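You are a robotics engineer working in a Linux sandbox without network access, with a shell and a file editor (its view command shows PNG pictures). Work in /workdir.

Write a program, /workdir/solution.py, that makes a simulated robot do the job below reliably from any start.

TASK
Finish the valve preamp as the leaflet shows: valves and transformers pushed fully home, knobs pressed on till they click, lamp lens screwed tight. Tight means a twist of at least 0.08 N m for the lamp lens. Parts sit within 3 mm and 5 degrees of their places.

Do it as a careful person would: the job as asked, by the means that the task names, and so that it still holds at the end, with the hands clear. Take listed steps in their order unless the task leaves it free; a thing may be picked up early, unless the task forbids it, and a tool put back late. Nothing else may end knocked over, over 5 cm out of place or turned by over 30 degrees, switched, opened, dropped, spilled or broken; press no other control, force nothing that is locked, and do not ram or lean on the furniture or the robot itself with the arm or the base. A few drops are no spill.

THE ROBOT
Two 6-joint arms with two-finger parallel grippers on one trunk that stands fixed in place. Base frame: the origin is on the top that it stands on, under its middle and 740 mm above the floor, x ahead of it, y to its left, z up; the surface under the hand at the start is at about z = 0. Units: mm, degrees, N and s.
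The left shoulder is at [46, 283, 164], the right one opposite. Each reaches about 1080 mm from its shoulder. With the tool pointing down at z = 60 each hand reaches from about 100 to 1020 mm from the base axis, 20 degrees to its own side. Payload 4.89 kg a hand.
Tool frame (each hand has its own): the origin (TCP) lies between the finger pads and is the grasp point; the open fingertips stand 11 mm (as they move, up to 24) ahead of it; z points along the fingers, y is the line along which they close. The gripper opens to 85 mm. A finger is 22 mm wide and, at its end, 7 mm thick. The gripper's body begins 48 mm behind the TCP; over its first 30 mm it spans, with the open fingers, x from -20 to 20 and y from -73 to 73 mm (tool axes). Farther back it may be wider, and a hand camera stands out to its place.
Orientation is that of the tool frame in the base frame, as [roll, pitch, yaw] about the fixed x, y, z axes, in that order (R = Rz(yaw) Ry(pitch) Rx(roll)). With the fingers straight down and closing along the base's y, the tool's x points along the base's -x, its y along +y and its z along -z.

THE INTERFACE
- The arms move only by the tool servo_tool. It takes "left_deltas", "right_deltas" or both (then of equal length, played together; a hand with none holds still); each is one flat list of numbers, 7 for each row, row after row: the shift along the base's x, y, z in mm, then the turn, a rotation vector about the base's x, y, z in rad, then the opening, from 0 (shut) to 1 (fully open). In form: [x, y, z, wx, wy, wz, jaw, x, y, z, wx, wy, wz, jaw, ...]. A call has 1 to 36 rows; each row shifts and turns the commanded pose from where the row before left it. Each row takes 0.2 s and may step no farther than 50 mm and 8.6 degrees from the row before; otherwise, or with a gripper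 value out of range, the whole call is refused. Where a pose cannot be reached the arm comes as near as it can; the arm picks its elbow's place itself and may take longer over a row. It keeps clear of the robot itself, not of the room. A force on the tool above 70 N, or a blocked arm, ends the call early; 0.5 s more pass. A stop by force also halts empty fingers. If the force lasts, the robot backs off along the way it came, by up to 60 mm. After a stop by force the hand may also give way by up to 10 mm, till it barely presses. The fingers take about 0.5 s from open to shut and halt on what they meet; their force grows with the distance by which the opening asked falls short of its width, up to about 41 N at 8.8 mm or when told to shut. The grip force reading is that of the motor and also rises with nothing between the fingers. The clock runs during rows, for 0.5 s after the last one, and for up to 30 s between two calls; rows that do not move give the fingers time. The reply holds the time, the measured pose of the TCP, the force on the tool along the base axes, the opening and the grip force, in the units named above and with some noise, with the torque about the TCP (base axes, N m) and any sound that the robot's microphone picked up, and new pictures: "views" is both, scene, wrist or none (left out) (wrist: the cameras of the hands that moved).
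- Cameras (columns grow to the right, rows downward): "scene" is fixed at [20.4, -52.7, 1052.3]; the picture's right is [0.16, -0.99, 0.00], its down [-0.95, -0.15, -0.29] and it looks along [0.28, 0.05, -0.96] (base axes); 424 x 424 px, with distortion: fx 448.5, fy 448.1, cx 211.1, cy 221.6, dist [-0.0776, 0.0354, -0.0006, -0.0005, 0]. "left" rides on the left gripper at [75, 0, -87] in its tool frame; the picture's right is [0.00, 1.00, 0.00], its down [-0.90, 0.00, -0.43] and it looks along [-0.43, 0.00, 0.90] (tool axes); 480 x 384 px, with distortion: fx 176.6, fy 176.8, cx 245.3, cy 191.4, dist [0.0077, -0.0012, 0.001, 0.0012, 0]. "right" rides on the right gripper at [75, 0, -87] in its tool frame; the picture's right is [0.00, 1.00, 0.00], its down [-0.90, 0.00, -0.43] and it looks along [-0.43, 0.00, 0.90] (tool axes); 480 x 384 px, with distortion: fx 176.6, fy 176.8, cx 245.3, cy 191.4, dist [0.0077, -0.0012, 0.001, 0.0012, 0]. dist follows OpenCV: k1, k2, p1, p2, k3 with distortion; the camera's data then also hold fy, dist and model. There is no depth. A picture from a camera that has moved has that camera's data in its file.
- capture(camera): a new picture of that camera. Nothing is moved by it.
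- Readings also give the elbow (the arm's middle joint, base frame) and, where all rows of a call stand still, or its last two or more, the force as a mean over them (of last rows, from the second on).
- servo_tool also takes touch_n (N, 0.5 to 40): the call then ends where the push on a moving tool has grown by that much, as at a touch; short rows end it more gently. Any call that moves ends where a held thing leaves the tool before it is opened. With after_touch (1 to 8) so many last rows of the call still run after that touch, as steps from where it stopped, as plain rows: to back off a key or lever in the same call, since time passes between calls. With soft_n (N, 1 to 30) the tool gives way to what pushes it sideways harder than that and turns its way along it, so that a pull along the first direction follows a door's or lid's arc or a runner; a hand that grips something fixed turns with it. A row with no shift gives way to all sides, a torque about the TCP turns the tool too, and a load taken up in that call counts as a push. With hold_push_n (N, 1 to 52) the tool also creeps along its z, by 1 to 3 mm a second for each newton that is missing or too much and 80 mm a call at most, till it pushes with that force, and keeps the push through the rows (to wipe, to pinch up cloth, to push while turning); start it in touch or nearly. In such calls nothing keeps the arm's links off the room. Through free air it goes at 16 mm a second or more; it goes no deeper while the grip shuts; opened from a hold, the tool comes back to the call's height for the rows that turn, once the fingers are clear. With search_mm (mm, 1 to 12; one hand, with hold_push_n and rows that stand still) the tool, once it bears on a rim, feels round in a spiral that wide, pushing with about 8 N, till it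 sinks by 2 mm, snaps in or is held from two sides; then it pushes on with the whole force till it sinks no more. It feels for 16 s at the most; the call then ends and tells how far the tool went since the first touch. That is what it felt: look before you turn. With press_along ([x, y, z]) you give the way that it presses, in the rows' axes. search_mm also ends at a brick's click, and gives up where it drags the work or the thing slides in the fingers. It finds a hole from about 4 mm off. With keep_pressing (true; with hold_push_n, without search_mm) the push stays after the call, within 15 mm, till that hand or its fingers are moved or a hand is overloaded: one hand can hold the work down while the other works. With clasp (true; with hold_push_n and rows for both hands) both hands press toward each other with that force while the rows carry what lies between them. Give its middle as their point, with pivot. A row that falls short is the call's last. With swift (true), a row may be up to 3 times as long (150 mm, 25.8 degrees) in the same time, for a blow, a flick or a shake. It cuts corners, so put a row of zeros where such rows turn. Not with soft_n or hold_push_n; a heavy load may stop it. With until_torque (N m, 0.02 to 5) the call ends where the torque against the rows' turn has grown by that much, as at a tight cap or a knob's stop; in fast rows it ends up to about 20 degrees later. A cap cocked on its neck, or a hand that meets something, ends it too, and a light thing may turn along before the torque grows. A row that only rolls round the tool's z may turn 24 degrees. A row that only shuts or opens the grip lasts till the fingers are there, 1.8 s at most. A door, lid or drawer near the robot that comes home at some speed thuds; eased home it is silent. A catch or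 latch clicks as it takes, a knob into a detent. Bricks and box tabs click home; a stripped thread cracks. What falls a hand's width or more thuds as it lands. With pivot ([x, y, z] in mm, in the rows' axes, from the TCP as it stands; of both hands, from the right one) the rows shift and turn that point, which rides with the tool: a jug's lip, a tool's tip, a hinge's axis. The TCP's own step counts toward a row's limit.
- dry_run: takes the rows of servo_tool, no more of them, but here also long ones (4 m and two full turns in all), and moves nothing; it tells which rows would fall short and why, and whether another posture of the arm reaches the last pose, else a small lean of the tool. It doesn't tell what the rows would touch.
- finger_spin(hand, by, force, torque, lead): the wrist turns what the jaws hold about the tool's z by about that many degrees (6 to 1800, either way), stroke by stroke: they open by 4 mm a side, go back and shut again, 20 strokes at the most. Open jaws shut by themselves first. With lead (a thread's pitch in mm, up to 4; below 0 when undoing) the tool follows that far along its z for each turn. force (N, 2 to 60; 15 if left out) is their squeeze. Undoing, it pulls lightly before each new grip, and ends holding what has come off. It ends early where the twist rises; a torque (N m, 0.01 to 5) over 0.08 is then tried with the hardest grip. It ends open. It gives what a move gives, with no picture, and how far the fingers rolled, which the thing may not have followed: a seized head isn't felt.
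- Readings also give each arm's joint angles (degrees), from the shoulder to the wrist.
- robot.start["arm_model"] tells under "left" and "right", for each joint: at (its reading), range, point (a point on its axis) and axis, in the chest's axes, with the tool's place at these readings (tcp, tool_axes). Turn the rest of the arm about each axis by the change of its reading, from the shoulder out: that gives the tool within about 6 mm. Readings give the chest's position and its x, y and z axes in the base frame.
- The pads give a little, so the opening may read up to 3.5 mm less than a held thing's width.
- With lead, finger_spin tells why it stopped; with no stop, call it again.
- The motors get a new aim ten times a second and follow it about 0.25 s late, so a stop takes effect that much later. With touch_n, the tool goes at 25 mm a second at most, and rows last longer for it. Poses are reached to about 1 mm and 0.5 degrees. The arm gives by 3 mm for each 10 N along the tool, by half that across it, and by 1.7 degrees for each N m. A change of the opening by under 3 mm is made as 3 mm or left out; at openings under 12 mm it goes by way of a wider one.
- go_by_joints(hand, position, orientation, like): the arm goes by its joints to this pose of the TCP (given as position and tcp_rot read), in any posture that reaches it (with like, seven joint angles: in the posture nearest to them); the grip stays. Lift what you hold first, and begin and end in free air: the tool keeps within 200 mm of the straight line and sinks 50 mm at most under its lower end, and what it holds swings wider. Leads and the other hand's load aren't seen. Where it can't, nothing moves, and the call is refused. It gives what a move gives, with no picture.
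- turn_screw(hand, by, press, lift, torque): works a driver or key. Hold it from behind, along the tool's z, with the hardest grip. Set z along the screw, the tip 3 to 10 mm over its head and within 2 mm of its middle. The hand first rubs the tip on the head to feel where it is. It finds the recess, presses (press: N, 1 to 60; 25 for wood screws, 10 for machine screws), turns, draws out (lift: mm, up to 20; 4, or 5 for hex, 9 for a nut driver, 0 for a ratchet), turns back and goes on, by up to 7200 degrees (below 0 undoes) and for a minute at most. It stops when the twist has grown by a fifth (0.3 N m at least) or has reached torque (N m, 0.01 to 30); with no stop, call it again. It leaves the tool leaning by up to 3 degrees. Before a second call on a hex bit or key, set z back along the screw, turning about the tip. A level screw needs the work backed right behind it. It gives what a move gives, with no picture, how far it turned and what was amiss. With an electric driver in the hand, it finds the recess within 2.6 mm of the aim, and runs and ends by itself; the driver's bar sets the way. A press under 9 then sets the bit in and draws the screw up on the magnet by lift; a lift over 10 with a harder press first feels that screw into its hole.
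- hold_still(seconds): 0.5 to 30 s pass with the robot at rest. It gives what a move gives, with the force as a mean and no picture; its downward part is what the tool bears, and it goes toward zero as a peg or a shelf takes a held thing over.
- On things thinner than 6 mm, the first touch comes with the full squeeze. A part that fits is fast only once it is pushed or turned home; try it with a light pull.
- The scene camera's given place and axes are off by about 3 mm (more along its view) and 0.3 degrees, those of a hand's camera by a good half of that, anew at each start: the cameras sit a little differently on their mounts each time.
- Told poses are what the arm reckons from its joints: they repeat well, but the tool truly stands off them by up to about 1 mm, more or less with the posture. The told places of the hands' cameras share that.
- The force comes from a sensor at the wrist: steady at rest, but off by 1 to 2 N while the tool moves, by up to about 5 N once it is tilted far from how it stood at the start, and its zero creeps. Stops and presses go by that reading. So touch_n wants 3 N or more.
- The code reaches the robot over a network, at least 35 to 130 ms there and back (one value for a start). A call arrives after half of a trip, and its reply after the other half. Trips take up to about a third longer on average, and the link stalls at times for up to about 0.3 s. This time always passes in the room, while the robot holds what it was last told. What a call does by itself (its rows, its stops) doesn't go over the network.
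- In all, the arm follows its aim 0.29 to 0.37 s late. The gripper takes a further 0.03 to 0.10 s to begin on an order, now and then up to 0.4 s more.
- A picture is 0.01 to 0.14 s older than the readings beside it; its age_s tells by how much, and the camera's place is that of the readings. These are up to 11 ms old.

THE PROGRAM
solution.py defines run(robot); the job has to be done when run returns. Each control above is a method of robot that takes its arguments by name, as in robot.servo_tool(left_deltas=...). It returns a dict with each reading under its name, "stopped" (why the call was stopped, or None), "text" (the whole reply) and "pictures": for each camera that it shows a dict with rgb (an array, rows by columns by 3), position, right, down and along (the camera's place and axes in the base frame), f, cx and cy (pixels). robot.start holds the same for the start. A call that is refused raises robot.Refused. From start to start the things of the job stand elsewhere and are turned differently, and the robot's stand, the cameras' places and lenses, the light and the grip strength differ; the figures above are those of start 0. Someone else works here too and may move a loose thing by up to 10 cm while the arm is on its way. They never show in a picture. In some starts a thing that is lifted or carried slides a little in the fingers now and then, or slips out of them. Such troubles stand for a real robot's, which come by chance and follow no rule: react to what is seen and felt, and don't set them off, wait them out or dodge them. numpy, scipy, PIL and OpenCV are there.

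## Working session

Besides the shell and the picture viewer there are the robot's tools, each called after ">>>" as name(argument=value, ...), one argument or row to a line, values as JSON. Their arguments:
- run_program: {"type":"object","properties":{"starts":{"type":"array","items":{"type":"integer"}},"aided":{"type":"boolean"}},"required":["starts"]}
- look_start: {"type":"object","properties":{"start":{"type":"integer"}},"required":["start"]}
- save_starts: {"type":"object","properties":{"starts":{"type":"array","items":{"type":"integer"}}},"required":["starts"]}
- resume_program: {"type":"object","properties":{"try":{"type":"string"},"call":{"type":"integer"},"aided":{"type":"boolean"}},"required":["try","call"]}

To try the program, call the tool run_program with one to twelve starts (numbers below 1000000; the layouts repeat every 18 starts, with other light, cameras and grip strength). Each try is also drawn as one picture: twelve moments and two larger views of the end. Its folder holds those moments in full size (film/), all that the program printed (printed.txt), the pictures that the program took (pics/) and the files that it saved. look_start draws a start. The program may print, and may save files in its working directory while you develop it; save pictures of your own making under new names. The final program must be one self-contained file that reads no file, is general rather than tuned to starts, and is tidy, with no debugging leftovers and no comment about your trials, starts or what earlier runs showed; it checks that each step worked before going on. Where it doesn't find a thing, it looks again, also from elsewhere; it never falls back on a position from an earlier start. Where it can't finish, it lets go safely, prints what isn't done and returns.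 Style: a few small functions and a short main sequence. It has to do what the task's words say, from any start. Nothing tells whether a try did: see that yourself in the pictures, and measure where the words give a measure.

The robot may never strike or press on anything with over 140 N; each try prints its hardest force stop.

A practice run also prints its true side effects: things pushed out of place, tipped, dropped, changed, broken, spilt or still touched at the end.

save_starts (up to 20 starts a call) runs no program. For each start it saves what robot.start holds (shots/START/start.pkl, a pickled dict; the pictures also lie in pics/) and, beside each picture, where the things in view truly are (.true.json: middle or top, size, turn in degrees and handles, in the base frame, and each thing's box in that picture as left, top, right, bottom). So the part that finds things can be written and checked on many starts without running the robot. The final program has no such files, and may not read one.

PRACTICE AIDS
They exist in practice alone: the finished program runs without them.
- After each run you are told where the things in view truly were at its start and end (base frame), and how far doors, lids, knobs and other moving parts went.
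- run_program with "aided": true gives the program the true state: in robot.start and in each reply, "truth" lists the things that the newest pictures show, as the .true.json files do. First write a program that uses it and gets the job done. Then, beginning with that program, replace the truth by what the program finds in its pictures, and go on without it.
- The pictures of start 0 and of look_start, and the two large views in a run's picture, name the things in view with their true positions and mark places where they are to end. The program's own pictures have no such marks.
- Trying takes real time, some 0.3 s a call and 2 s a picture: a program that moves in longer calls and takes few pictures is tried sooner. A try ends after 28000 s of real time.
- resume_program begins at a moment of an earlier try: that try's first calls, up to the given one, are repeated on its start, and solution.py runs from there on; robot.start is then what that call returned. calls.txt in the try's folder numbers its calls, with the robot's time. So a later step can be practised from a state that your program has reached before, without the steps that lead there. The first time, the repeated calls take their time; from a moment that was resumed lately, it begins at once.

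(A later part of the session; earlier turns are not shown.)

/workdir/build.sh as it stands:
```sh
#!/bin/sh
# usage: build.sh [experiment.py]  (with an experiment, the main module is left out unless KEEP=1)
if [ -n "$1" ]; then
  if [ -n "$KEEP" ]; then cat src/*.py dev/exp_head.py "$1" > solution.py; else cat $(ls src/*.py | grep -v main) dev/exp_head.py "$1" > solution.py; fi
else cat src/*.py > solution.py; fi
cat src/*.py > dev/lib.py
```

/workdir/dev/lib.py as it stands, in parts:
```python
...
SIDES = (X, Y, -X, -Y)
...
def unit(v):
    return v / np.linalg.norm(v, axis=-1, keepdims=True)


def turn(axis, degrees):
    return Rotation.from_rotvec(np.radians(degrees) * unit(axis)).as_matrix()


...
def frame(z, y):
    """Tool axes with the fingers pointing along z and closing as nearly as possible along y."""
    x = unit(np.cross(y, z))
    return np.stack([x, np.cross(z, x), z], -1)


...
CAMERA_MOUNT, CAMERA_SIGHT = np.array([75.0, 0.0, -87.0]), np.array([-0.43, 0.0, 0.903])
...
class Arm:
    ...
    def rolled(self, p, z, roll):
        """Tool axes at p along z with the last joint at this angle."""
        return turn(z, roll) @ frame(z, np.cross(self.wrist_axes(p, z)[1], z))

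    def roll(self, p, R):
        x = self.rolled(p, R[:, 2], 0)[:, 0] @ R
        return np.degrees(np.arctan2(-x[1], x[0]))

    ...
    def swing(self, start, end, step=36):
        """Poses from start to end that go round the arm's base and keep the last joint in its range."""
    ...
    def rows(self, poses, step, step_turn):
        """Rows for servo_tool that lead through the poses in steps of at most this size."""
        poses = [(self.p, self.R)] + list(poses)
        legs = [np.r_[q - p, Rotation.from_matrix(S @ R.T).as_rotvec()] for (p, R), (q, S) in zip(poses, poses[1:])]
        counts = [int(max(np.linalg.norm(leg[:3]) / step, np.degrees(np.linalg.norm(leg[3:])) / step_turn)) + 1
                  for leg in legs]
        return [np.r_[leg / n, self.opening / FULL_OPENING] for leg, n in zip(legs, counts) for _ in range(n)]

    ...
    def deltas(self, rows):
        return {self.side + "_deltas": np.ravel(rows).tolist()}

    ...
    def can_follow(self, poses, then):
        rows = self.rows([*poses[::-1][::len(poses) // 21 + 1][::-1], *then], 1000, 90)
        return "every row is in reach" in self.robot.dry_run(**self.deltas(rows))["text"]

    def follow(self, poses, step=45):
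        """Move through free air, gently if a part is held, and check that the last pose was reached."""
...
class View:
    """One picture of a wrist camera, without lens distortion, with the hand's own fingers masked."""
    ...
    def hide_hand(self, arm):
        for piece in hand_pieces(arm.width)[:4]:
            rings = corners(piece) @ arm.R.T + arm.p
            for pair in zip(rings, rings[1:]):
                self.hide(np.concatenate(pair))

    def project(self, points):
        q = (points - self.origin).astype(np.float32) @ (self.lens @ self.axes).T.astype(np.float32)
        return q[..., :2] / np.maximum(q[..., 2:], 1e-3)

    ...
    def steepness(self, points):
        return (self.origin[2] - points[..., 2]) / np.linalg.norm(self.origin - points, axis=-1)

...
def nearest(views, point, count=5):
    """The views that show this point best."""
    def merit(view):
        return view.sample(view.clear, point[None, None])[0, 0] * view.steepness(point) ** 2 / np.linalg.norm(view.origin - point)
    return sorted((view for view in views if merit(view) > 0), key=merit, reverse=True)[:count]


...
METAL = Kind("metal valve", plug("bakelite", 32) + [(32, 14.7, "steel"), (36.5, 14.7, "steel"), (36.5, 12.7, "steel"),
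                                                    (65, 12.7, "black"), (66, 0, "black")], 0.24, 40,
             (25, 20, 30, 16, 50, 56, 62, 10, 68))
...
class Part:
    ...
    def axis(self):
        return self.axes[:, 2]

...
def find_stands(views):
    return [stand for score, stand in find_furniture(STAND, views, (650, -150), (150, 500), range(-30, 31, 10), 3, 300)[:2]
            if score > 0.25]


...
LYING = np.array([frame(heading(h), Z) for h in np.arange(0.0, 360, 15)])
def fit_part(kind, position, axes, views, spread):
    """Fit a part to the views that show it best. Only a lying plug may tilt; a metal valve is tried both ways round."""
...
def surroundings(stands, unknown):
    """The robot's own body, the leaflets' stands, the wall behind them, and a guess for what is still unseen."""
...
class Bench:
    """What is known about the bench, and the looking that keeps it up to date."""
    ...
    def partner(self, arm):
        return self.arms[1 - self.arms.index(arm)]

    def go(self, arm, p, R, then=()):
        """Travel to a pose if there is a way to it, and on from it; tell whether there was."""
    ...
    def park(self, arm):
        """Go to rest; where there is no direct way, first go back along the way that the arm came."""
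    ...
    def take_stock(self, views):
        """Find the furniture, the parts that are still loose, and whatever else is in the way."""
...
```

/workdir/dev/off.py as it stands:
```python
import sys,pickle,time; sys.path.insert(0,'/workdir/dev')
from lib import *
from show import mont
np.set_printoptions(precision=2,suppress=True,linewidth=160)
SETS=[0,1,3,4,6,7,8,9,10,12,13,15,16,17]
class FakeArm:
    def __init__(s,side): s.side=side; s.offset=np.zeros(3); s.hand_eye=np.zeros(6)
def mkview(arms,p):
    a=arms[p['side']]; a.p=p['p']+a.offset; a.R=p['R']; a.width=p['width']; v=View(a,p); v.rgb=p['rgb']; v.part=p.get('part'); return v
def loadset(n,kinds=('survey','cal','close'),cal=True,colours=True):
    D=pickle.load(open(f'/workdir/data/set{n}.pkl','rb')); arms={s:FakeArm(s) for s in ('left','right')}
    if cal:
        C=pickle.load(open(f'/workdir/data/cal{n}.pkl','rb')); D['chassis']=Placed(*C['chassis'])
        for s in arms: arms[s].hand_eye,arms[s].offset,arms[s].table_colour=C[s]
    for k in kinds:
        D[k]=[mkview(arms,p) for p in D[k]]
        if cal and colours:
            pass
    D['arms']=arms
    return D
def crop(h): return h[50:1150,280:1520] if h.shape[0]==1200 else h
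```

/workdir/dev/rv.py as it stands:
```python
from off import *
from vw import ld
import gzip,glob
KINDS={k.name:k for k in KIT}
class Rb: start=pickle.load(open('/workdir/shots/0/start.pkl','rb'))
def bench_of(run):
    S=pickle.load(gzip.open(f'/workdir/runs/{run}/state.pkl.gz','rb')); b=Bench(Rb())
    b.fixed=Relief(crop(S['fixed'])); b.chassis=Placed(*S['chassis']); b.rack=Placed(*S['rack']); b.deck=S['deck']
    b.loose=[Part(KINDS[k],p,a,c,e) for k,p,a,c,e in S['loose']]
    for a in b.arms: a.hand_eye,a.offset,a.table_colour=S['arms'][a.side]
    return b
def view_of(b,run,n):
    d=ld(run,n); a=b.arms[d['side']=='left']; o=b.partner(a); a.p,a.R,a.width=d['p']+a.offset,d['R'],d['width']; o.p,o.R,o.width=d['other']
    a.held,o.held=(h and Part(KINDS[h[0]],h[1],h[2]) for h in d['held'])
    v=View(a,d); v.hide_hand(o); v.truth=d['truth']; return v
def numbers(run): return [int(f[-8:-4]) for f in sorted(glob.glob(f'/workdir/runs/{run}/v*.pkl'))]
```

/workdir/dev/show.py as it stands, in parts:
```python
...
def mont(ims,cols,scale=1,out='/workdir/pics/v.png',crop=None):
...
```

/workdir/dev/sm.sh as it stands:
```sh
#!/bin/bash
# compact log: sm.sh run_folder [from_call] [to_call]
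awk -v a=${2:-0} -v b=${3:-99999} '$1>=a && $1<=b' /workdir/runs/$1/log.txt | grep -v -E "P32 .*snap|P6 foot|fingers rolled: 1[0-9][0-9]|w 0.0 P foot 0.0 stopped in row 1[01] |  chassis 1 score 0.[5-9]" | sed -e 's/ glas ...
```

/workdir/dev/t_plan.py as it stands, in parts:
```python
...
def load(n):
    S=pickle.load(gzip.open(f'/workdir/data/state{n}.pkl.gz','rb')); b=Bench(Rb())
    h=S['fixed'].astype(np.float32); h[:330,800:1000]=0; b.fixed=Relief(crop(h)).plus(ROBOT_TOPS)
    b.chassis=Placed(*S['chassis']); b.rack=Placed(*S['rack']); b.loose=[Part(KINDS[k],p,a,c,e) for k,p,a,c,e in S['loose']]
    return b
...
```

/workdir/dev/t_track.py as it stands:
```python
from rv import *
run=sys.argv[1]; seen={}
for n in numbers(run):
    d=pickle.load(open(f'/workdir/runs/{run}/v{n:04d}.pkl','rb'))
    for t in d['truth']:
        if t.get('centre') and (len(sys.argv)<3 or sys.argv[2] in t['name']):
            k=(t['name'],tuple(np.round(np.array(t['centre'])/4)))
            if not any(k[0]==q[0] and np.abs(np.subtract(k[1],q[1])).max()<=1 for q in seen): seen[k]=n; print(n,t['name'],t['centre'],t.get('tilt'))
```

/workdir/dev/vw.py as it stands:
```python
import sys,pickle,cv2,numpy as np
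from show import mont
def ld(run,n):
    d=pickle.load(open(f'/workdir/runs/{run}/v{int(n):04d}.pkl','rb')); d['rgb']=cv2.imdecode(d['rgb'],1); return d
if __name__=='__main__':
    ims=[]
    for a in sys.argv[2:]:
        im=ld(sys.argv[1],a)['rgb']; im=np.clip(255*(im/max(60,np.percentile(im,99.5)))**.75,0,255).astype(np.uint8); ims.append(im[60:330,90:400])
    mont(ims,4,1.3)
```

```bash
cd /workdir/dev; grep stock ../runs/037_start48/log.txt | sed -n 3,6p; ./sm.sh 037_start48 880 1100 | cut -c1-180; python - <<'E'
from rv import *
run='037_start48'
for n in numbers(run):
    if 1400<n<1483:
        d=ld(run,n)
        if d['p'][0]<200: print(n,d['side'],d['position'])
E
```

```text
 729 1517 stock chassis (349.4 305.5 -0.0) 0.06 rack (369.2 5.4 0.0) off (-0.9 0.7 -1.2) 7 blu(261 -103 20); red(444 -120 17); met(391 295 67); lam(223 122 10); kno(265 42 14); kno(43 115 10); kno(99 3 10)
1087 2274 stock chassis (349.4 305.5 -0.0) 0.06 rack (369.2 5.7 0.0) off (-0.9 0.7 -1.2) 4 blu(101 1 17); lam(223 122 10); kno(265 41 14); kno(43 114 10)
1201 2471 stock chassis (349.4 305.5 -0.0) 0.06 rack (369.0 5.6 0.0) off (-0.9 0.7 -1.2) 5 blu(130 163 18); lam(223 122 10); kno(264 42 14); kno(44 114 10); kno(341 147 13)
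1482 3091 stock chassis (349.4 305.5 -0.0) 0.06 rack (369.3 5.6 0.0) off (-0.9 0.7 -1.2) 2 lam(223 122 10); kno(246 338 11)
 895 1902 inspect r red t(426 -131 17) ax(-0.97 0.23 -0.02) c0.52 e0.63 moved (-1.1 -0.3 -0.5) err(-0.3 0.3 0.4) tilt90
 898 1909 WAY r red t(426 -131 17) ax(-0.97 0.23 -0.02) c0.52 e0.63 room3 lean1 at21 open48 fin l
 907 1928  last look (-0.0 0.2 -0.0) c0.53 e0.56 err(-0.3 0.3 0.4) tilt90
 910 1934  take r w 34.3 of 34.0 miss (0.4 0.2 0.5) F (-0.9 0.0 -0.6) held (-8.4 0.0 15.8) (-1.00 0.00 -0.00)
 922 1971  take l w 34.3 of 34.6 miss (-0.8 -0.2 -1.1) F (-3.7 3.0 2.2) held (-0.7 -0.0 25.6) (-0.00 0.00 -1.00)
 934 2003  seat l roll 26 w 34.3 err(-0.9 0.8 4.9) tilt1
 939 2014  hole at (0.0 -0.1 15.6) tool (-0.1 -0.1 -15.6) dips 2 (19.4 16.8)
 941 2019    l (341.4 408.6 107.8) F (-2.5 -0.2 6.7) w 34.3 P8 foot 52.0 
 943 2027    l (341.4 409.0 100.0) F (-0.5 0.2 1.0) w 34.3 P8 foot 44.2 
 954 2046  HOME 
 954 2046 ===== blue transformer LINE OUT real 2020 dry 11 MB 323 cpu 168
 983 2091 inspect l blue (260 -102 20) ax(-0.15 -0.98 -0.12) c0.64 e0.64 moved (-0.5 0.9 0.2) err(-0.6 0.6 0.3) tilt96
 987 2108 WAY l blue (260 -102 20) ax(-0.15 -0.98 -0.12) c0.64 e0.64 room8 lean7 at34 open49 fin r
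 996 2132  last look (0.5 0.4 0.0) c0.53 e0.51 err(-0.6 0.6 0.3) tilt96
 999 2138  take l w 34.3 of 34.6 miss (0.4 0.6 0.2) F (-0.8 0.4 1.5) held (-0.7 -0.0 15.5) (-1.00 0.00 -0.00)
1000 2141 INJECTED DROP blue transformer (261 -102 61) (-0.15 -0.98 -0.12)
1004 2146 !!! SETBACK the blue transformer was dropped on purpose 
1004 2146 RECOVER
1087 2274  chassis 24 score 0.60 ('(-0.1 0.0 0.0)', 'gap 0.5')
1087 2274 stock chassis (349.4 305.5 -0.0) 0.06 rack (369.2 5.7 0.0) off (-0.9 0.7 -1.2) 4 blu(101 1 17); lam(223 122 10); kno(265 41 14); kno(43 114 10)
1087 2274 ===== blue transformer LINE OUT real 2283 dry 21 MB 323 cpu 193
1441 right [ 85.3 -85.6 356.4]
1482 left [ 85.9  84.6 359.7]
```

```bash
cd /workdir/dev; python - <<'E'
from vw import *
ims=[]
for n in (1441,1482,1438,1479):
    try: im=ld('037_start48',n)['rgb']
    except Exception as e: print(e); continue
    ims.append(np.clip(255*(im/max(60,np.percentile(im,99.5)))**.75,0,255).astype(np.uint8))
mont(ims,2,1.4)
E
cat show.py | head -20
```

```text
import sys,pickle,numpy as np,cv2
from PIL import Image
def load(f):
    if f.endswith('.pkl'): return pickle.load(open(f,'rb'))['rgb']
    return np.array(Image.open(f).convert('RGB'))
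def mont(ims,cols,scale=1,out='/workdir/pics/v.png',crop=None):
    if crop: ims=[i[crop[1]:crop[3],crop[0]:crop[2]] for i in ims]
    ims=[cv2.resize(np.ascontiguousarray(i),None,fx=scale,fy=scale,interpolation=cv2.INTER_CUBIC) for i in ims]
    h=max(i.shape[0] for i in ims);w=max(i.shape[1] for i in ims)
    rows=(len(ims)+cols-1)//cols
    W=np.zeros((rows*h,cols*w,3),np.uint8)
    for k,i in enumerate(ims):
        if i.ndim==2: i=np.dstack([i]*3)
        W[k//cols*h:k//cols*h+i.shape[0],k%cols*w:k%cols*w+i.shape[1]]=i
    Image.fromarray(W).save(out)
if __name__=='__main__':
    out,cols,scale=sys.argv[1],int(sys.argv[2]),float(sys.argv[3])
    fs=sys.argv[4:];crop=None
    if ',' in fs[0]: crop=[int(x) for x in fs[0].split(',')];fs=fs[1:]
    mont([load(f) for f in fs],cols,scale,out,crop)
```

View /workdir/pics/v.png

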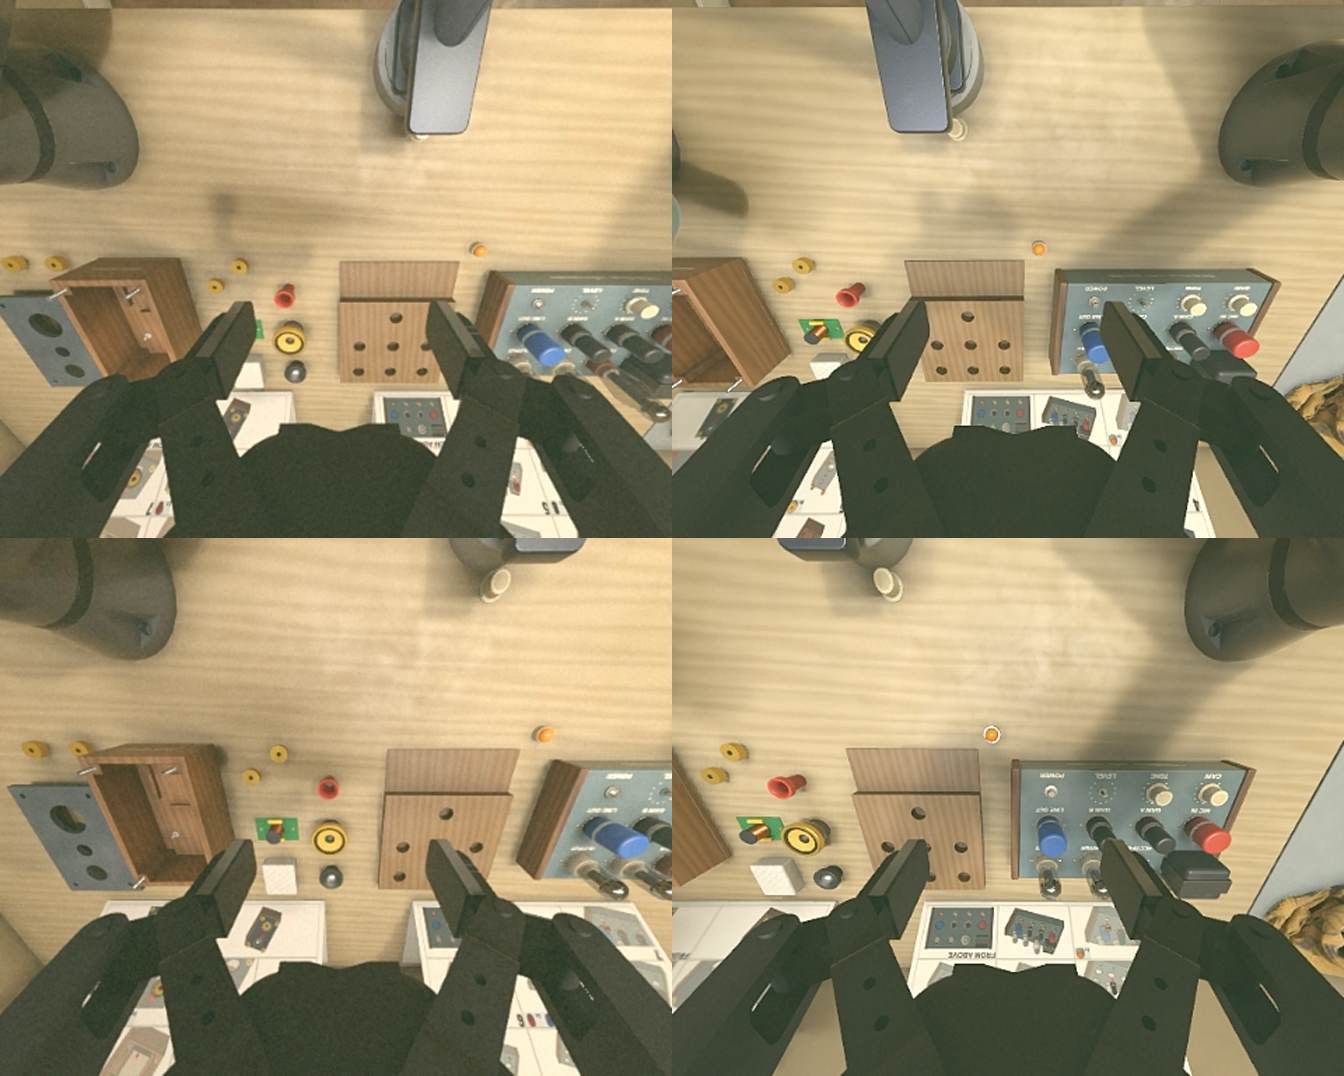

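```bash
cd /workdir/runs; for d in 029* 032* 033* 034* 035* 036* 037*; do [ -f $d/log.txt ] && awk -v d=$d '/ take /{t=$2; tk=$4} /=====/{k=$4" "$5} /INJECTED/{inj=$2} /SETBACK/ && /slipped|left the tool/{ if ($2-inj>12 || !inj) print d, k, "after", $2-t, "s at", $2, substr($0,22,60)}' $d/log.txt; done; tail -3 032_start14/log.txt | cut -c1-200; cat 032_start14/printed.txt | tail -3
```

```text
029_start2 blue transformer after 4 s at 1308  the blue transformer slipped out of the left hand 
029_start4 knob second after 13 s at 1772  the knob slipped out of the right hand 
036_start43 lamp lens after 2 s at 2004  the lamp lens slipped out of the right hand 
036_start44 short glass after 2 s at 673  the short glass valve slipped out of the right hand 
036_start47 blue transformer after 2 s at 1427  the blue transformer slipped out of the left hand 
036_start53 metal valve after 7 s at 1100  the metal valve slipped out of the right hand 
037_start36 red transformer after 2 s at 2277  the red transformer slipped out of the left hand 
037_start39 metal valve after 2 s at 1107  the metal valve slipped out of the left hand 
037_start39 metal valve after 8 s at 1525  the metal valve slipped out of the left hand 
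037_start40 metal valve after 133 s at 1576  the right arm was stopped: stopped in row 3 (right hand): t
037_start49 metal valve after 10 s at 1457  the metal valve slipped out of the right hand 
037_start49 metal valve after 6 s at 1848  the metal valve slipped out of the right hand 
```

```bash
cd /workdir/dev; sed -n 296,323p ../runs/037_start71/calls.txt | awk '{printf "%s %s %s; ",$1,$2,$4}'; echo; awk '$1>=296 && $1<=333' ../runs/037_start71/dry.txt | cut -c1-170; python - <<'E'
from rv import *
run='037_start71'; b=bench_of(run)
for n in numbers(run)[-4:]:
    d=ld(run,n); a=b.arms[d['side']=='left']; print(n,d['side'],d['p'],a.roll(d['p'],d['R']),np.hypot(*(d['p']-a.base)[:2]), np.degrees(np.arctan2(*(d['p']-a.base)[1::-1])))
print(b.arms[1].base, b.arms[1].rest)
E
```

```text
296 569.9 servo_tool; 297 574.3 servo_tool; 298 574.6 dry_run; 299 574.7 dry_run; 300 575.9 dry_run; 301 576.0 dry_run; 302 583.8 servo_tool; 303 589.3 servo_tool; 304 589.4 capture; 305 589.5 dry_run; 306 593.2 servo_tool; 307 593.2 capture; 308 593.4 dry_run; 309 598.9 servo_tool; 310 599.0 capture; 311 601.1 dry_run; 312 601.2 dry_run; 313 601.3 dry_run; 314 601.4 dry_run; 315 601.5 dry_run; 316 601.6 dry_run; 317 601.7 dry_run; 318 601.9 dry_run; 319 602.0 dry_run; 320 602.9 servo_tool; 321 603.7 servo_tool; 322 604.6 servo_tool; 323 604.7 dry_run; 
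311 left hand would fall short: row 1, 2, 3, 4, 5, 6, 7, 8, 9, 10, 11, 12, 13, 14, 15, 16, 17, 18, 19, 20 (row 1: the arm would meet the robot's body; sho
312 left hand would fall short: row 1, 2 (row 1: the arm would meet the robot's body; short by 71.0 mm and 0.0 degrees; another posture of the arm reaches
313 left hand would fall short: row 1 (row 1: the arm would meet the robot's body; short by 190.0 mm and 0.0 degrees; another posture of the arm reaches t
314 left hand would fall short: row 1 (row 1: the arm would meet the robot's body; short by 91.0 mm and 0.0 degrees; another posture of the arm reaches th
315 left hand would fall short: row 1 (row 1: the arm would meet the robot's body; short by 190.0 mm and 0.0 degrees; another posture of the arm reaches t
316 left hand would fall short: row 1 (row 1: the arm would meet the robot's body; short by 71.0 mm and 0.0 degrees; another posture of the arm reaches th
317 left hand would fall short: row 1, 2, 3, 4, 5, 6, 7, 8, 9, 10, 11, 12, 13, 14, 15, 16, 17, 18 (row 1: the arm would meet the robot's body; short by 19
318 left hand would fall short: row 1 (row 1: the arm would meet the robot's body; short by 71.0 mm and 0.0 degrees; another posture of the arm reaches th
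323 left hand would fall short: row 1, 2, 3, 4, 5, 6, 7, 8, 9, 10, 11, 12, 13, 14, 15, 16, 17, 18, 19, 20 (row 1: the arm would meet the robot's body; sho
324 left hand would fall short: row 1, 2 (row 1: the arm would meet the robot's body; short by 79.0 mm and 0.0 degrees; another posture of the arm reaches
325 left hand would fall short: row 1 (row 1: the arm would meet the robot's body; short by 192.0 mm and 0.0 degrees; another posture of the arm reaches t
326 left hand would fall short: row 1 (row 1: the arm would meet the robot's body; short by 99.0 mm and 0.0 degrees; another posture of the arm reaches th
327 left hand would fall short: row 1 (row 1: the arm would meet the robot's body; short by 192.0 mm and 0.0 degrees; another posture of the arm reaches t
328 left hand would fall short: row 1 (row 1: the arm would meet the robot's body; short by 79.0 mm and 0.0 degrees; another posture of the arm reaches th
329 left hand would fall short: row 1, 2, 3, 4, 5, 6, 7, 8, 9, 10, 11, 12, 13, 14, 15, 16, 17, 18 (row 1: the arm would meet the robot's body; short by 19
330 left hand would fall short: row 1 (row 1: the arm would meet the robot's body; short by 79.0 mm and 0.0 degrees; another posture of the arm reaches th
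294 left [105.1 159.4 289.2] -49.79576720469071 264.4567261387012 -80.20286851860088
304 left [160.2 137.8 100.5] 0.11497703145950168 299.4275371437971 -70.46974403004218
307 left [119.1  36.   99.9] -59.96999295612048 388.5061132080163 -81.26505021861537
310 left [ 57.4 208.7 100. ] -91.97751427525563 211.3172496508508 -90.73208795961713
[ 60.1 420.  164. ] (array([-307.6 ,  728.54,  300.  ]), array([[ 0.92, -0.4 ,  0.  ],
       [-0.4 , -0.92,  0.  ],
       [ 0.  ,  0.  , -1.  ]]))
```

```bash
cd /workdir/dev; ls ../runs/037_start50/pics | grep png | head -30 | tr '\n' ' '; cat ../runs/037_start50/pics/009_right.json | head -c 700; ls ../runs/032_start14; cat ../runs/032_start14/log.txt | head -5
```

```text
000_left.png 000_right.png 000_scene.png 009_right.png 012_right.png 016_right.png 020_right.png 023_right.png 027_right.png 030_right.png 034_right.png 037_right.png 041_right.png 044_right.png 048_right.png 056_left.png 059_left.png 063_left.png 067_left.png 070_left.png 074_left.png 077_left.png 081_left.png 084_left.png 088_left.png 091_left.png 095_left.png 099_left.png 102_left.png 106_left.png {"position": [590.9, -339.0, 377.2], "right": [-0.7632, -0.6462, 0.0033], "down": [-0.5823, 0.69, 0.4299], "along": [-0.28, 0.3262, -0.9029], "f": 176.6, "cx": 245.3, "cy": 191.4, "fy": 176.8, "dist": [0.0077, -0.0012, 0.001, 0.0012, 0], "model": "radial", "age_s": 0.099}dry.txt
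log.txt
pics
printed.txt
solution.py
```

```bash
cd /workdir/dev; cat >> rv.py <<'E'
import json
from PIL import Image
def first_sweep(b,run):
    V=[]
    for f in sorted(glob.glob(f'/workdir/runs/{run}/pics/*.png'))[3:27]:
        d=json.load(open(f[:-3]+'json')); d['rgb']=np.array(Image.open(f).convert('RGB')); a=b.arms['left' in f.split('/')[-1]]; o=b.partner(a)
        al,dn=np.array(d['along']),np.array(d['down']); z=unit(0.903*al-0.43*dn); a.R=frame(z,np.array(d['right'])); a.p=d['position']-a.R@CAMERA_MOUNT+a.offset; a.width=85
        o.p,o.R=o.rest; v=View(a,d); v.hide_hand(o); v.rgb=d['rgb']; V.append(v)
    return V
E
cat > t_first.py <<'E'
from rv import *
run=sys.argv[1]; b=bench_of(run); V=first_sweep(b,run); b.loose=[]; c=Bench.candidates
def cc(s,kind,*a):
    r=c(s,kind,*a); print(kind.name,[(p.position.round().tolist(),p.axis.round(1).tolist(),round(p.colour,2),round(p.edge,2),round(p.score,2)) for p in r]); return r
Bench.candidates=cc; t=time.time(); b.take_stock(V); print(time.time()-t,[(p.kind.name,p.position.round()) for p in b.loose])
print([(s.position,s.yaw) for s in find_stands(V)])
q=np.array([681,-195,16.]); ims=[]
for v in nearest(V,q,4):
    u,w=v.project(q).astype(int); im=cv2.undistort(v.rgb,v.lens,np.zeros(5)); im=np.pad(im,((60,60),(60,60),(0,0)))[w:w+120,u:u+120]; ims.append(im); print(v.origin,v.steepness(q))
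mont(ims,4,2.5)
print(fit_part(METAL,q,LYING[2],V,4))
E
python t_first.py 037_start50
```

```text
blue transformer [([479.0, 32.0, 17.0], [-1.0, -0.2, 0.1], np.float64(0.66), np.float64(0.61), np.float64(0.52)), ([481.0, 32.0, 17.0], [-1.0, -0.3, -0.1], np.float64(0.63), np.float64(0.6), np.float64(0.5)), ([477.0, 23.0, 17.0], [-0.9, 0.4, 0.3], np.float64(0.45), np.float64(0.5), np.float64(0.36)), ([464.0, 28.0, 17.0], [1.0, 0.2, 0.1], np.float64(0.36), np.float64(0.54), np.float64(0.36)), ([457.0, 43.0, 23.0], [0.3, -0.9, -0.3], np.float64(0.43), np.float64(0.45), np.float64(0.32))]
short glass valve [([284.0, -102.0, 19.0], [-0.3, 1.0, -0.1], np.float64(0.64), np.float64(0.51), np.float64(0.43)), ([162.0, -162.0, 16.0], [0.9, -0.3, -0.1], np.float64(0.62), np.float64(0.44), np.float64(0.36)), ([677.0, -165.0, 27.0], [0.7, -0.8, 0.0], np.float64(0.35), np.float64(0.22), np.float64(0.15))]
metal valve [([469.0, -281.0, 21.0], [-0.2, 0.2, 1.0], np.float64(0.47), np.float64(0.46), np.float64(0.46)), ([148.0, -57.0, 13.0], [0.7, -0.7, -0.1], np.float64(0.59), np.float64(0.55), np.float64(0.45)), ([683.0, -194.0, 14.0], [0.9, 0.4, 0.1], np.float64(0.58), np.float64(0.44), np.float64(0.35)), ([683.0, -194.0, 14.0], [0.9, 0.4, 0.1], np.float64(0.58), np.float64(0.44), np.float64(0.35))]
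lamp lens [([161.0, 42.0, 10.0], [0.0, 0.0, 1.0], np.float64(0.37), np.float64(0.57), np.float64(0.38)), ([380.0, -362.0, 10.0], [0.0, 0.0, 1.0], np.float64(0.11), np.float64(0.55), np.float64(0.23))]
knob [([372.0, -204.0, 10.0], [0.0, 0.0, 1.0], np.float64(0.6), np.float64(0.48), np.float64(0.39)), ([368.0, 17.0, 10.0], [0.0, 0.0, 1.0], np.float64(0.51), np.float64(0.47), np.float64(0.36)), ([204.0, -225.0, 10.0], [0.0, 0.0, 1.0], np.float64(0.61), np.float64(0.37), np.float64(0.3)), ([496.0, -346.0, 10.0], [0.0, 0.0, 1.0], np.float64(0.39), np.float64(0.27), np.float64(0.19)), ([496.0, -346.0, 10.0], [0.0, 0.0, 1.0], np.float64(0.39), np.float64(0.27), np.float64(0.19)), ([249.0, 318.0, 10.0], [0.0, 0.0, 1.0], np.float64(0.4), np.float64(0.22), np.float64(0.15)), ([673.0, -133.0, 10.0], [0.0, 0.0, 1.0], np.float64(0.38), np.float64(0.18), np.float64(0.12)), ([705.0, -126.0, 10.0], [0.0, 0.0, 1.0], np.float64(0.44), np.float64(0.16), np.float64(0.12))]
38.19993281364441 [('red transformer', array([403., -94.,  35.])), ('tall glass valve', array([465., -94.,  62.])), ('blue transformer', array([479.,  32.,  17.])), ('short glass valve', array([ 284., -102.,   19.])), ('short glass valve', array([ 162., -162.,   16.])), ('metal valve', array([ 469., -281.,   21.])), ('metal valve', array([148., -57.,  13.])), ('lamp lens', array([161.,  42.,  10.])), ('knob', array([ 372., -204.,   10.])), ('knob', array([368.,  17.,  10.])), ('knob', array([ 204., -225.,   10.]))]
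[(array([ 635.67, -498.35,    0.  ]), np.float64(0.009328600263332053)), (array([634.06,  90.99,   0.  ]), np.float64(-0.08760150935087564))]
[ 588.21 -198.87  371.75] 0.9675728610586607
[ 588.2  -337.82  372.44] 0.9022841260355066
[ 428.41 -198.31  372.82] 0.8161713307824567
[594.71  60.64 375.3 ] 0.7996404348116485
Part(kind=Kind(name='metal valve', profile=[(0, 0, None), (0, 4, 'pins'), (3, 9.5, 'pins'), (14, 9.5, 'pins'), (14, 15.8, 'bakelite'), (32, 15.8, 'bakelite'), (32, 14.7, 'steel'), (36.5, 14.7, 'steel'), (36.5, 12.7, 'steel'), (65, 12.7, 'black'), (66, 0, 'black')], faintest=0.24, hold=40, sides=(25, 20, 30, 16, 50, 56, 62, 10, 68), home=38, pins=14), position=array([ 682.55, -193.75,   13.65]), axes=array([[-0.39, -0.05,  0.92],
       [ 0.92, -0.03,  0.39],
       [ 0.  ,  1.  ,  0.06]]), colour=np.float64(0.5791625814003053), edge=np.float64(0.4414326456201666), inspected=False, doubted=False, balked=())
```

View /workdir/pics/v.png

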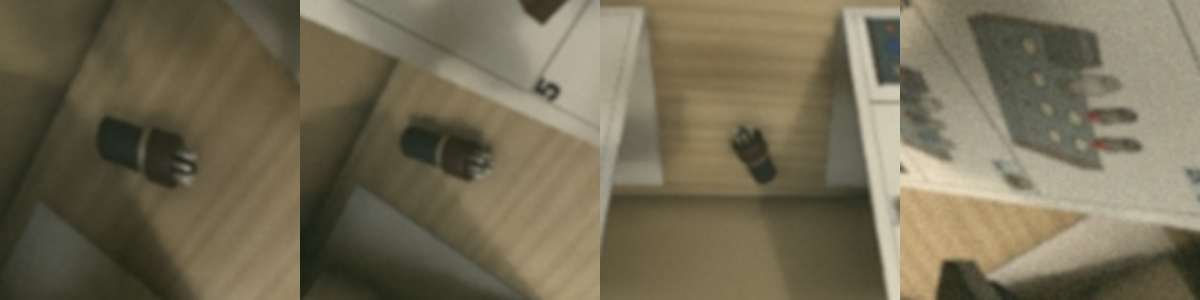

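```bash
cd /workdir; for s in 49 60 37 36; do echo "#### $s"; dev/sm.sh 037_start$s | tac | awk '{print} /INJECTED|slipped/{exit}' | tac | grep -E "INJ|stock|SETB|inspect|WAY" | head -12 | cut -c1-230; python dev/t_track.py 037_start$s | tail -3; done
```

```text
#### 49
2173 4196 INJECTED DROP knob (297 178 130) (0.01 0.00 1.00)
2177 4200 !!! SETBACK the knob was dropped on purpose 
2254 4299 stock chassis (349.2 204.4 0.1) -0.06 rack (369.1 -95.1 0.0) off (-1.6 -1.4 -0.4) 2 lam(484 -212 10); kno(281 46 13)
2259 4343 !!! SETBACK there is no way to get at a knob 
2335 4442 stock chassis (349.2 204.4 0.1) -0.06 rack (369.4 -95.2 0.0) off (-1.6 -1.4 -0.4) 2 lam(483 -211 10); kno(247 316 11)
2352 4504 inspect r knob(289 309 64) ax(0.66 -0.73 -0.14) c0.46 e0.39 moved (41.3 -7.1 53.0) err(-1.5 0.1 -0.8) tilt0
2355 4526 !!! SETBACK there is no way to get at a knob 
2431 4624 stock chassis (349.2 204.4 0.1) -0.06 rack (369.0 -95.1 0.0) off (-1.6 -1.4 -0.4) 2 lam(483 -212 10); kno(376 48 11)
2436 4662 !!! SETBACK there is no way to get at a knob 
2512 4761 stock chassis (349.2 204.4 0.1) -0.06 rack (369.1 -95.1 0.0) off (-1.6 -1.4 -0.4) 2 lam(484 -212 10); kno(282 46 14)
2517 4805 !!! SETBACK there is no way to get at a knob 
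2517 4805 !!! SETBACK too many setbacks 
2035 control knob [161.0, -19.0, 10.0] 0
2182 control knob [317.0, 223.0, 62.0] 180
2345 yellow band t-shirt [578.0, 645.0, 35.0] None
#### 60
1045 2070 INJECTED DROP knob (294 147 143) (-0.00 0.00 1.00)
1049 2074 !!! SETBACK the knob was dropped on purpose 
1128 2172 stock chassis (300.6 155.0 0.0) 0.01 rack (321.4 -144.8 0.0) off (0.8 0.2 -0.6) 4 lam(269 -275 10); kno(104 -6 10); kno(203 -234 14); kno(342 152 62)
1133 2217 !!! SETBACK there is no way to get at a knob 
1209 2315 stock chassis (300.6 155.0 0.0) 0.01 rack (321.4 -144.8 0.0) off (0.8 0.2 -0.6) 4 lam(269 -274 10); kno(203 -234 14); kno(104 -6 10); kno(341 152 62)
1214 2358 !!! SETBACK there is no way to get at a knob 
1290 2457 stock chassis (300.6 155.0 0.0) 0.01 rack (321.7 -144.7 0.0) off (0.8 0.2 -0.6) 4 lam(269 -273 10); kno(342 152 62); kno(203 -234 14); kno(105 -5 10)
1295 2499 !!! SETBACK there is no way to get at a knob 
1371 2598 stock chassis (300.6 155.0 0.0) 0.01 rack (321.4 -144.8 0.0) off (0.8 0.2 -0.6) 4 lam(269 -275 10); kno(105 -6 10); kno(203 -234 14); kno(342 153 62)
1376 2642 !!! SETBACK there is no way to get at a knob 
1452 2741 stock chassis (300.6 155.0 0.0) 0.01 rack (321.5 -144.9 0.0) off (0.8 0.2 -0.6) 4 lam(269 -274 10); kno(105 -6 10); kno(204 -234 14); kno(341 152 62)
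1457 2784 !!! SETBACK there is no way to get at a knob 
1016 transformer module [292.0, 51.0, 72.0] 0
1043 control knob [299.0, 136.0, 145.0] 1
1054 control knob [339.0, 152.0, 64.0] 100
#### 37
1350 2746 INJECTED DROP knob (349 284 143) (-0.00 0.01 1.00)
1354 2751 !!! SETBACK the knob was dropped on purpose 
1431 2850 stock chassis (350.4 304.3 -0.0) 0.01 rack (370.5 4.0 0.0) off (0.6 -0.9 -1.5) 3 lam(300 -98 10); kno(180 -84 10); kno(371 324 62)
1436 2893 !!! SETBACK there is no way to get at a knob 
1512 2995 stock chassis (350.4 304.3 -0.0) 0.01 rack (370.2 4.1 0.0) off (0.6 -0.9 -1.5) 3 lam(300 -97 10); kno(179 -83 10); kno(370 326 64)
1517 3037 !!! SETBACK there is no way to get at a knob 
1593 3138 stock chassis (350.4 304.3 -0.0) 0.01 rack (370.3 4.0 0.0) off (0.6 -0.9 -1.5) 3 lam(300 -97 10); kno(180 -84 10); kno(370 325 64)
1598 3183 !!! SETBACK there is no way to get at a knob 
1674 3283 stock chassis (350.4 304.3 -0.0) 0.01 rack (370.5 4.0 0.0) off (0.6 -0.9 -1.5) 3 lam(300 -98 10); kno(180 -84 10); kno(371 324 62)
1679 3327 !!! SETBACK there is no way to get at a knob 
1755 3428 stock chassis (350.4 304.3 -0.0) 0.01 rack (370.2 3.9 0.0) off (0.6 -0.9 -1.5) 3 lam(300 -97 10); kno(180 -83 10); kno(370 326 64)
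1760 3470 !!! SETBACK there is no way to get at a knob 
1125 control knob [327.0, 309.0, 62.0] 0
1212 yellow band t-shirt [578.0, 745.0, 35.0] None
1359 control knob [370.0, 325.0, 64.0] 98
#### 36
1575 3186 INJECTED DROP blue transformer (200 -91 82) (0.24 -0.66 0.71)
1579 3190 !!! SETBACK the blue transformer was dropped on purpose 
1662 3309 stock chassis (350.5 205.0 -0.4) -0.06 rack (370.4 -95.1 0.0) off (0.6 0.3 -1.3) 4 lam(176 75 10); kno(229 84 10); kno(120 -1 10); kno(58 -68 10)
1667 3338 !!! SETBACK there is no way to get at a blue transformer 
1743 3437 stock chassis (350.5 205.0 -0.4) -0.06 rack (370.3 -94.8 0.0) off (0.6 0.3 -1.3) 4 lam(175 74 10); kno(229 84 10); kno(120 -0 10); kno(58 -68 10)
1748 3463 !!! SETBACK there is no way to get at a blue transformer 
1824 3562 stock chassis (350.5 205.0 -0.4) -0.06 rack (370.2 -95.0 0.0) off (0.6 0.3 -1.3) 4 lam(176 75 10); kno(58 -68 10); kno(120 -1 10); kno(229 84 10)
1829 3596 !!! SETBACK there is no way to get at a blue transformer 
1905 3695 stock chassis (350.5 205.0 -0.4) -0.06 rack (370.4 -94.9 0.0) off (0.6 0.3 -1.3) 4 lam(176 74 10); kno(229 84 10); kno(120 -1 10); kno(58 -69 10)
1910 3726 !!! SETBACK there is no way to get at a blue transformer 
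1986 3825 stock chassis (350.5 205.0 -0.4) -0.06 rack (370.2 -94.8 0.0) off (0.6 0.3 -1.3) 4 lam(175 74 10); kno(229 84 10); kno(121 -0 10); kno(58 -68 10)
1991 3857 !!! SETBACK there is no way to get at a blue transformer 
1422 transformer module [342.0, 309.0, 67.0] 0
1460 transformer module [574.0, -228.0, 18.0] 90
1588 transformer module [216.0, -131.0, 34.0] 180
```

```bash
cd /workdir; cat dev/exp_head.py; python - <<'E'
import sys; sys.path.insert(0,'dev')
from rv import *
for n in (307,310):
    d=ld('037_start71',n); print(d['p'].tolist(),d['R'].round(4).tolist())
E
cat > dev/e_stuck.py <<'E'
def run(robot):
    b=Bench(robot); b.fixed=surroundings([],100); a=b.arms[1]; b.park(b.arms[0])
    def pose(p,roll): p=np.array(p,float); return p,a.rolled(p,-Z,roll)
    b.go(a,*pose((119,36,250),-60)); a.follow([pose((119,36,100),-60)])
    def probe():
        print(a.p.round(1),round(a.roll(a.p,a.R),1))
        for name,d in dict(x=X,mx=-X,y=Y,my=-Y,z=Z,mz=-Z).items():
            print(' ',name,[ 'ok' if 'every row' in (t:=robot.dry_run(**a.deltas(a.rows([(a.p+k*d,a.R)],1000,90)))['text']) else t[t.find('short by'):][:16] for k in (8,40)])
        print('  roll',[a.can_follow([(a.p,a.R@turn(Z,k))],()) for k in (-20,20)])
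    end=pose((57.4,208.7,100),-92); poses=a.swing((a.p,a.R),end)
    print('can',a.can_follow(poses,()),[a.can_follow(poses,[(end[0]+8*s,end[1])]) for s in (*SIDES,Z,-Z)])
    try: a.follow(poses)
    except Setback as e: print(e)
    probe()
    try: a.follow(poses[::-1])
    except Setback as e: print(e)
    probe()
E
./build.sh dev/e_stuck.py
```

```text
import pickle
np.set_printoptions(precision=2, suppress=True)
DOWN = np.diag([-1.0, 1.0, -1.0])
def st(a, r=None, tag=''):
    extra = [l for l in r['text'].split('\n') if not l.startswith(('left', 'right', 'chest', 'time_s'))] if r else ''
    print(tag, a.p, 'F', a.force, 'w', a.width, extra)
def truth(robot, *names):
    r = robot.capture(camera='scene')
    return [t for t in r.get('truth', []) if any(n in t['name'] for n in names)]
def goto(a, p, R, h=None):
    p = np.array(p, float); h = max(a.p[2], p[2], h or 0)
    up = lambda q: np.r_[q[:2], h]
    a.follow(a.swing((up(a.p), a.R), (up(p), R)) + [(p, R)])
def park0(a):
    p = np.r_[(a.base + 430 * heading(a.sign * 55.0))[:2], 380]
    goto(a, p, a.rolled(p, -Z, 0))
def snap(a, name=None):
    r = a.robot.capture(camera=a.side)
    pic = dict(r['pictures'][a.side], p=a.p, R=a.R, width=a.width, side=a.side)
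    if name: pickle.dump(pic, open(name + '.pkl', 'wb'))
    return pic, r.get('truth', [])
[119.1, 36.0, 99.9] [[-0.9998, 0.0209, 0.0035], [0.0209, 0.9998, -0.0018], [-0.0035, -0.0017, -1.0]]
[57.4, 208.7, 100.0] [[-0.7593, -0.6508, -0.0], [-0.6508, 0.7593, 0.0], [0.0, 0.0, -1.0]]
```

>>> run_program(
  starts=[71],
  aided=true,
)

```text
start 71: the program ran to its end; ended at 19 s after 42 calls; force stops 0; side effects: none; picture: runs/038_start71/film.png
truly, at the start (base frame, mm): tall glass valve middle [465.0, 5.0, 62.0], turned -90.0 degrees; short glass valve middle [388.0, 124.0, 16.0], turned 93.0 degrees; transformer module middle [123.0, -86.0, 17.0], turned 40.0 degrees; metal valve middle [608.0, -62.0, 16.0], turned 29.0 degrees; metal valve middle [109.0, 55.0, 16.0], turned -173.0 degrees; transformer module middle [262.0, 40.0, 22.0], turned 174.0 degrees; control knob middle [527.0, -90.0, 10.0], turned 152.0 degrees; control knob middle [208.0, 14.0, 10.0], turned 164.0 degrees; control knob middle [485.0, 118.0, 10.0], turned 90.0 degrees; lamp lens middle [194.0, 170.0, 10.0], turned -173.0 degrees; tweeter middle [470.0, -175.0, 12.0], turned -90.0 degrees; felt block middle [470.0, -265.0, 13.0], turned -90.0 degrees; leaflet middle [634.0, -400.0, 133.0], turned -90.0 degrees; woofer middle [380.0, -175.0, 19.0], turned -90.0 degrees; leaflet middle [623.0, 204.0, 133.0], turned -90.0 degrees; valve rack middle [370.0, 5.0, 10.0], turned -90.0 degrees
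truly, at the end (base frame, mm): tall glass valve middle [465.0, 5.0, 62.0], turned -90.0 degrees; short glass valve middle [388.0, 124.0, 16.0], turned 93.0 degrees; metal valve middle [608.0, -62.0, 16.0], turned 29.0 degrees; transformer module middle [262.0, 40.0, 22.0], turned 174.0 degrees; control knob middle [527.0, -90.0, 10.0], turned 152.0 degrees; control knob middle [485.0, 118.0, 10.0], turned 90.0 degrees; leaflet middle [634.0, -400.0, 133.0], turned -90.0 degrees; port tube middle [295.0, -175.0, 18.0], turned -90.0 degrees; valve rack middle [370.0, 5.0, 10.0], turned -90.0 degrees; baffle board middle [390.0, -570.0, 27.0], turned -90.0 degrees; speaker cabinet middle [341.0, -400.0, 50.0], turned -90.0 degrees; baffle rest middle [369.0, -570.0, 11.0], turned -90.0 degrees; thumb nut middle [250.0, -245.0, 7.0], turned 90.0 degrees; woofer middle [380.0, -175.0, 19.0], turned -90.0 degrees; felt block middle [470.0, -265.0, 13.0], turned -90.0 degrees; crossover board middle [380.0, -265.0, 14.0], turned -90.0 degrees
can True [True, False, True, True, True, True]
[ 57.9 207.9  99.7] -92.2
  x ['ok', 'ok']
  mx ['ok', 'ok']
  y ['short by 7.0 mm ', 'short by 40.0 mm']
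  my ['ok', 'ok']
  z ['ok', 'short by 31.0 mm']
  mz ['ok', 'short by 4.0 mm ']
  roll [True, True]
[118.3  37.  100.1] -59.9
  x ['ok', 'ok']
  mx ['ok', 'ok']
  y ['ok', 'ok']
  my ['ok', 'ok']
  z ['ok', 'ok']
  mz ['ok', 'ok']
  roll [True, True]
```

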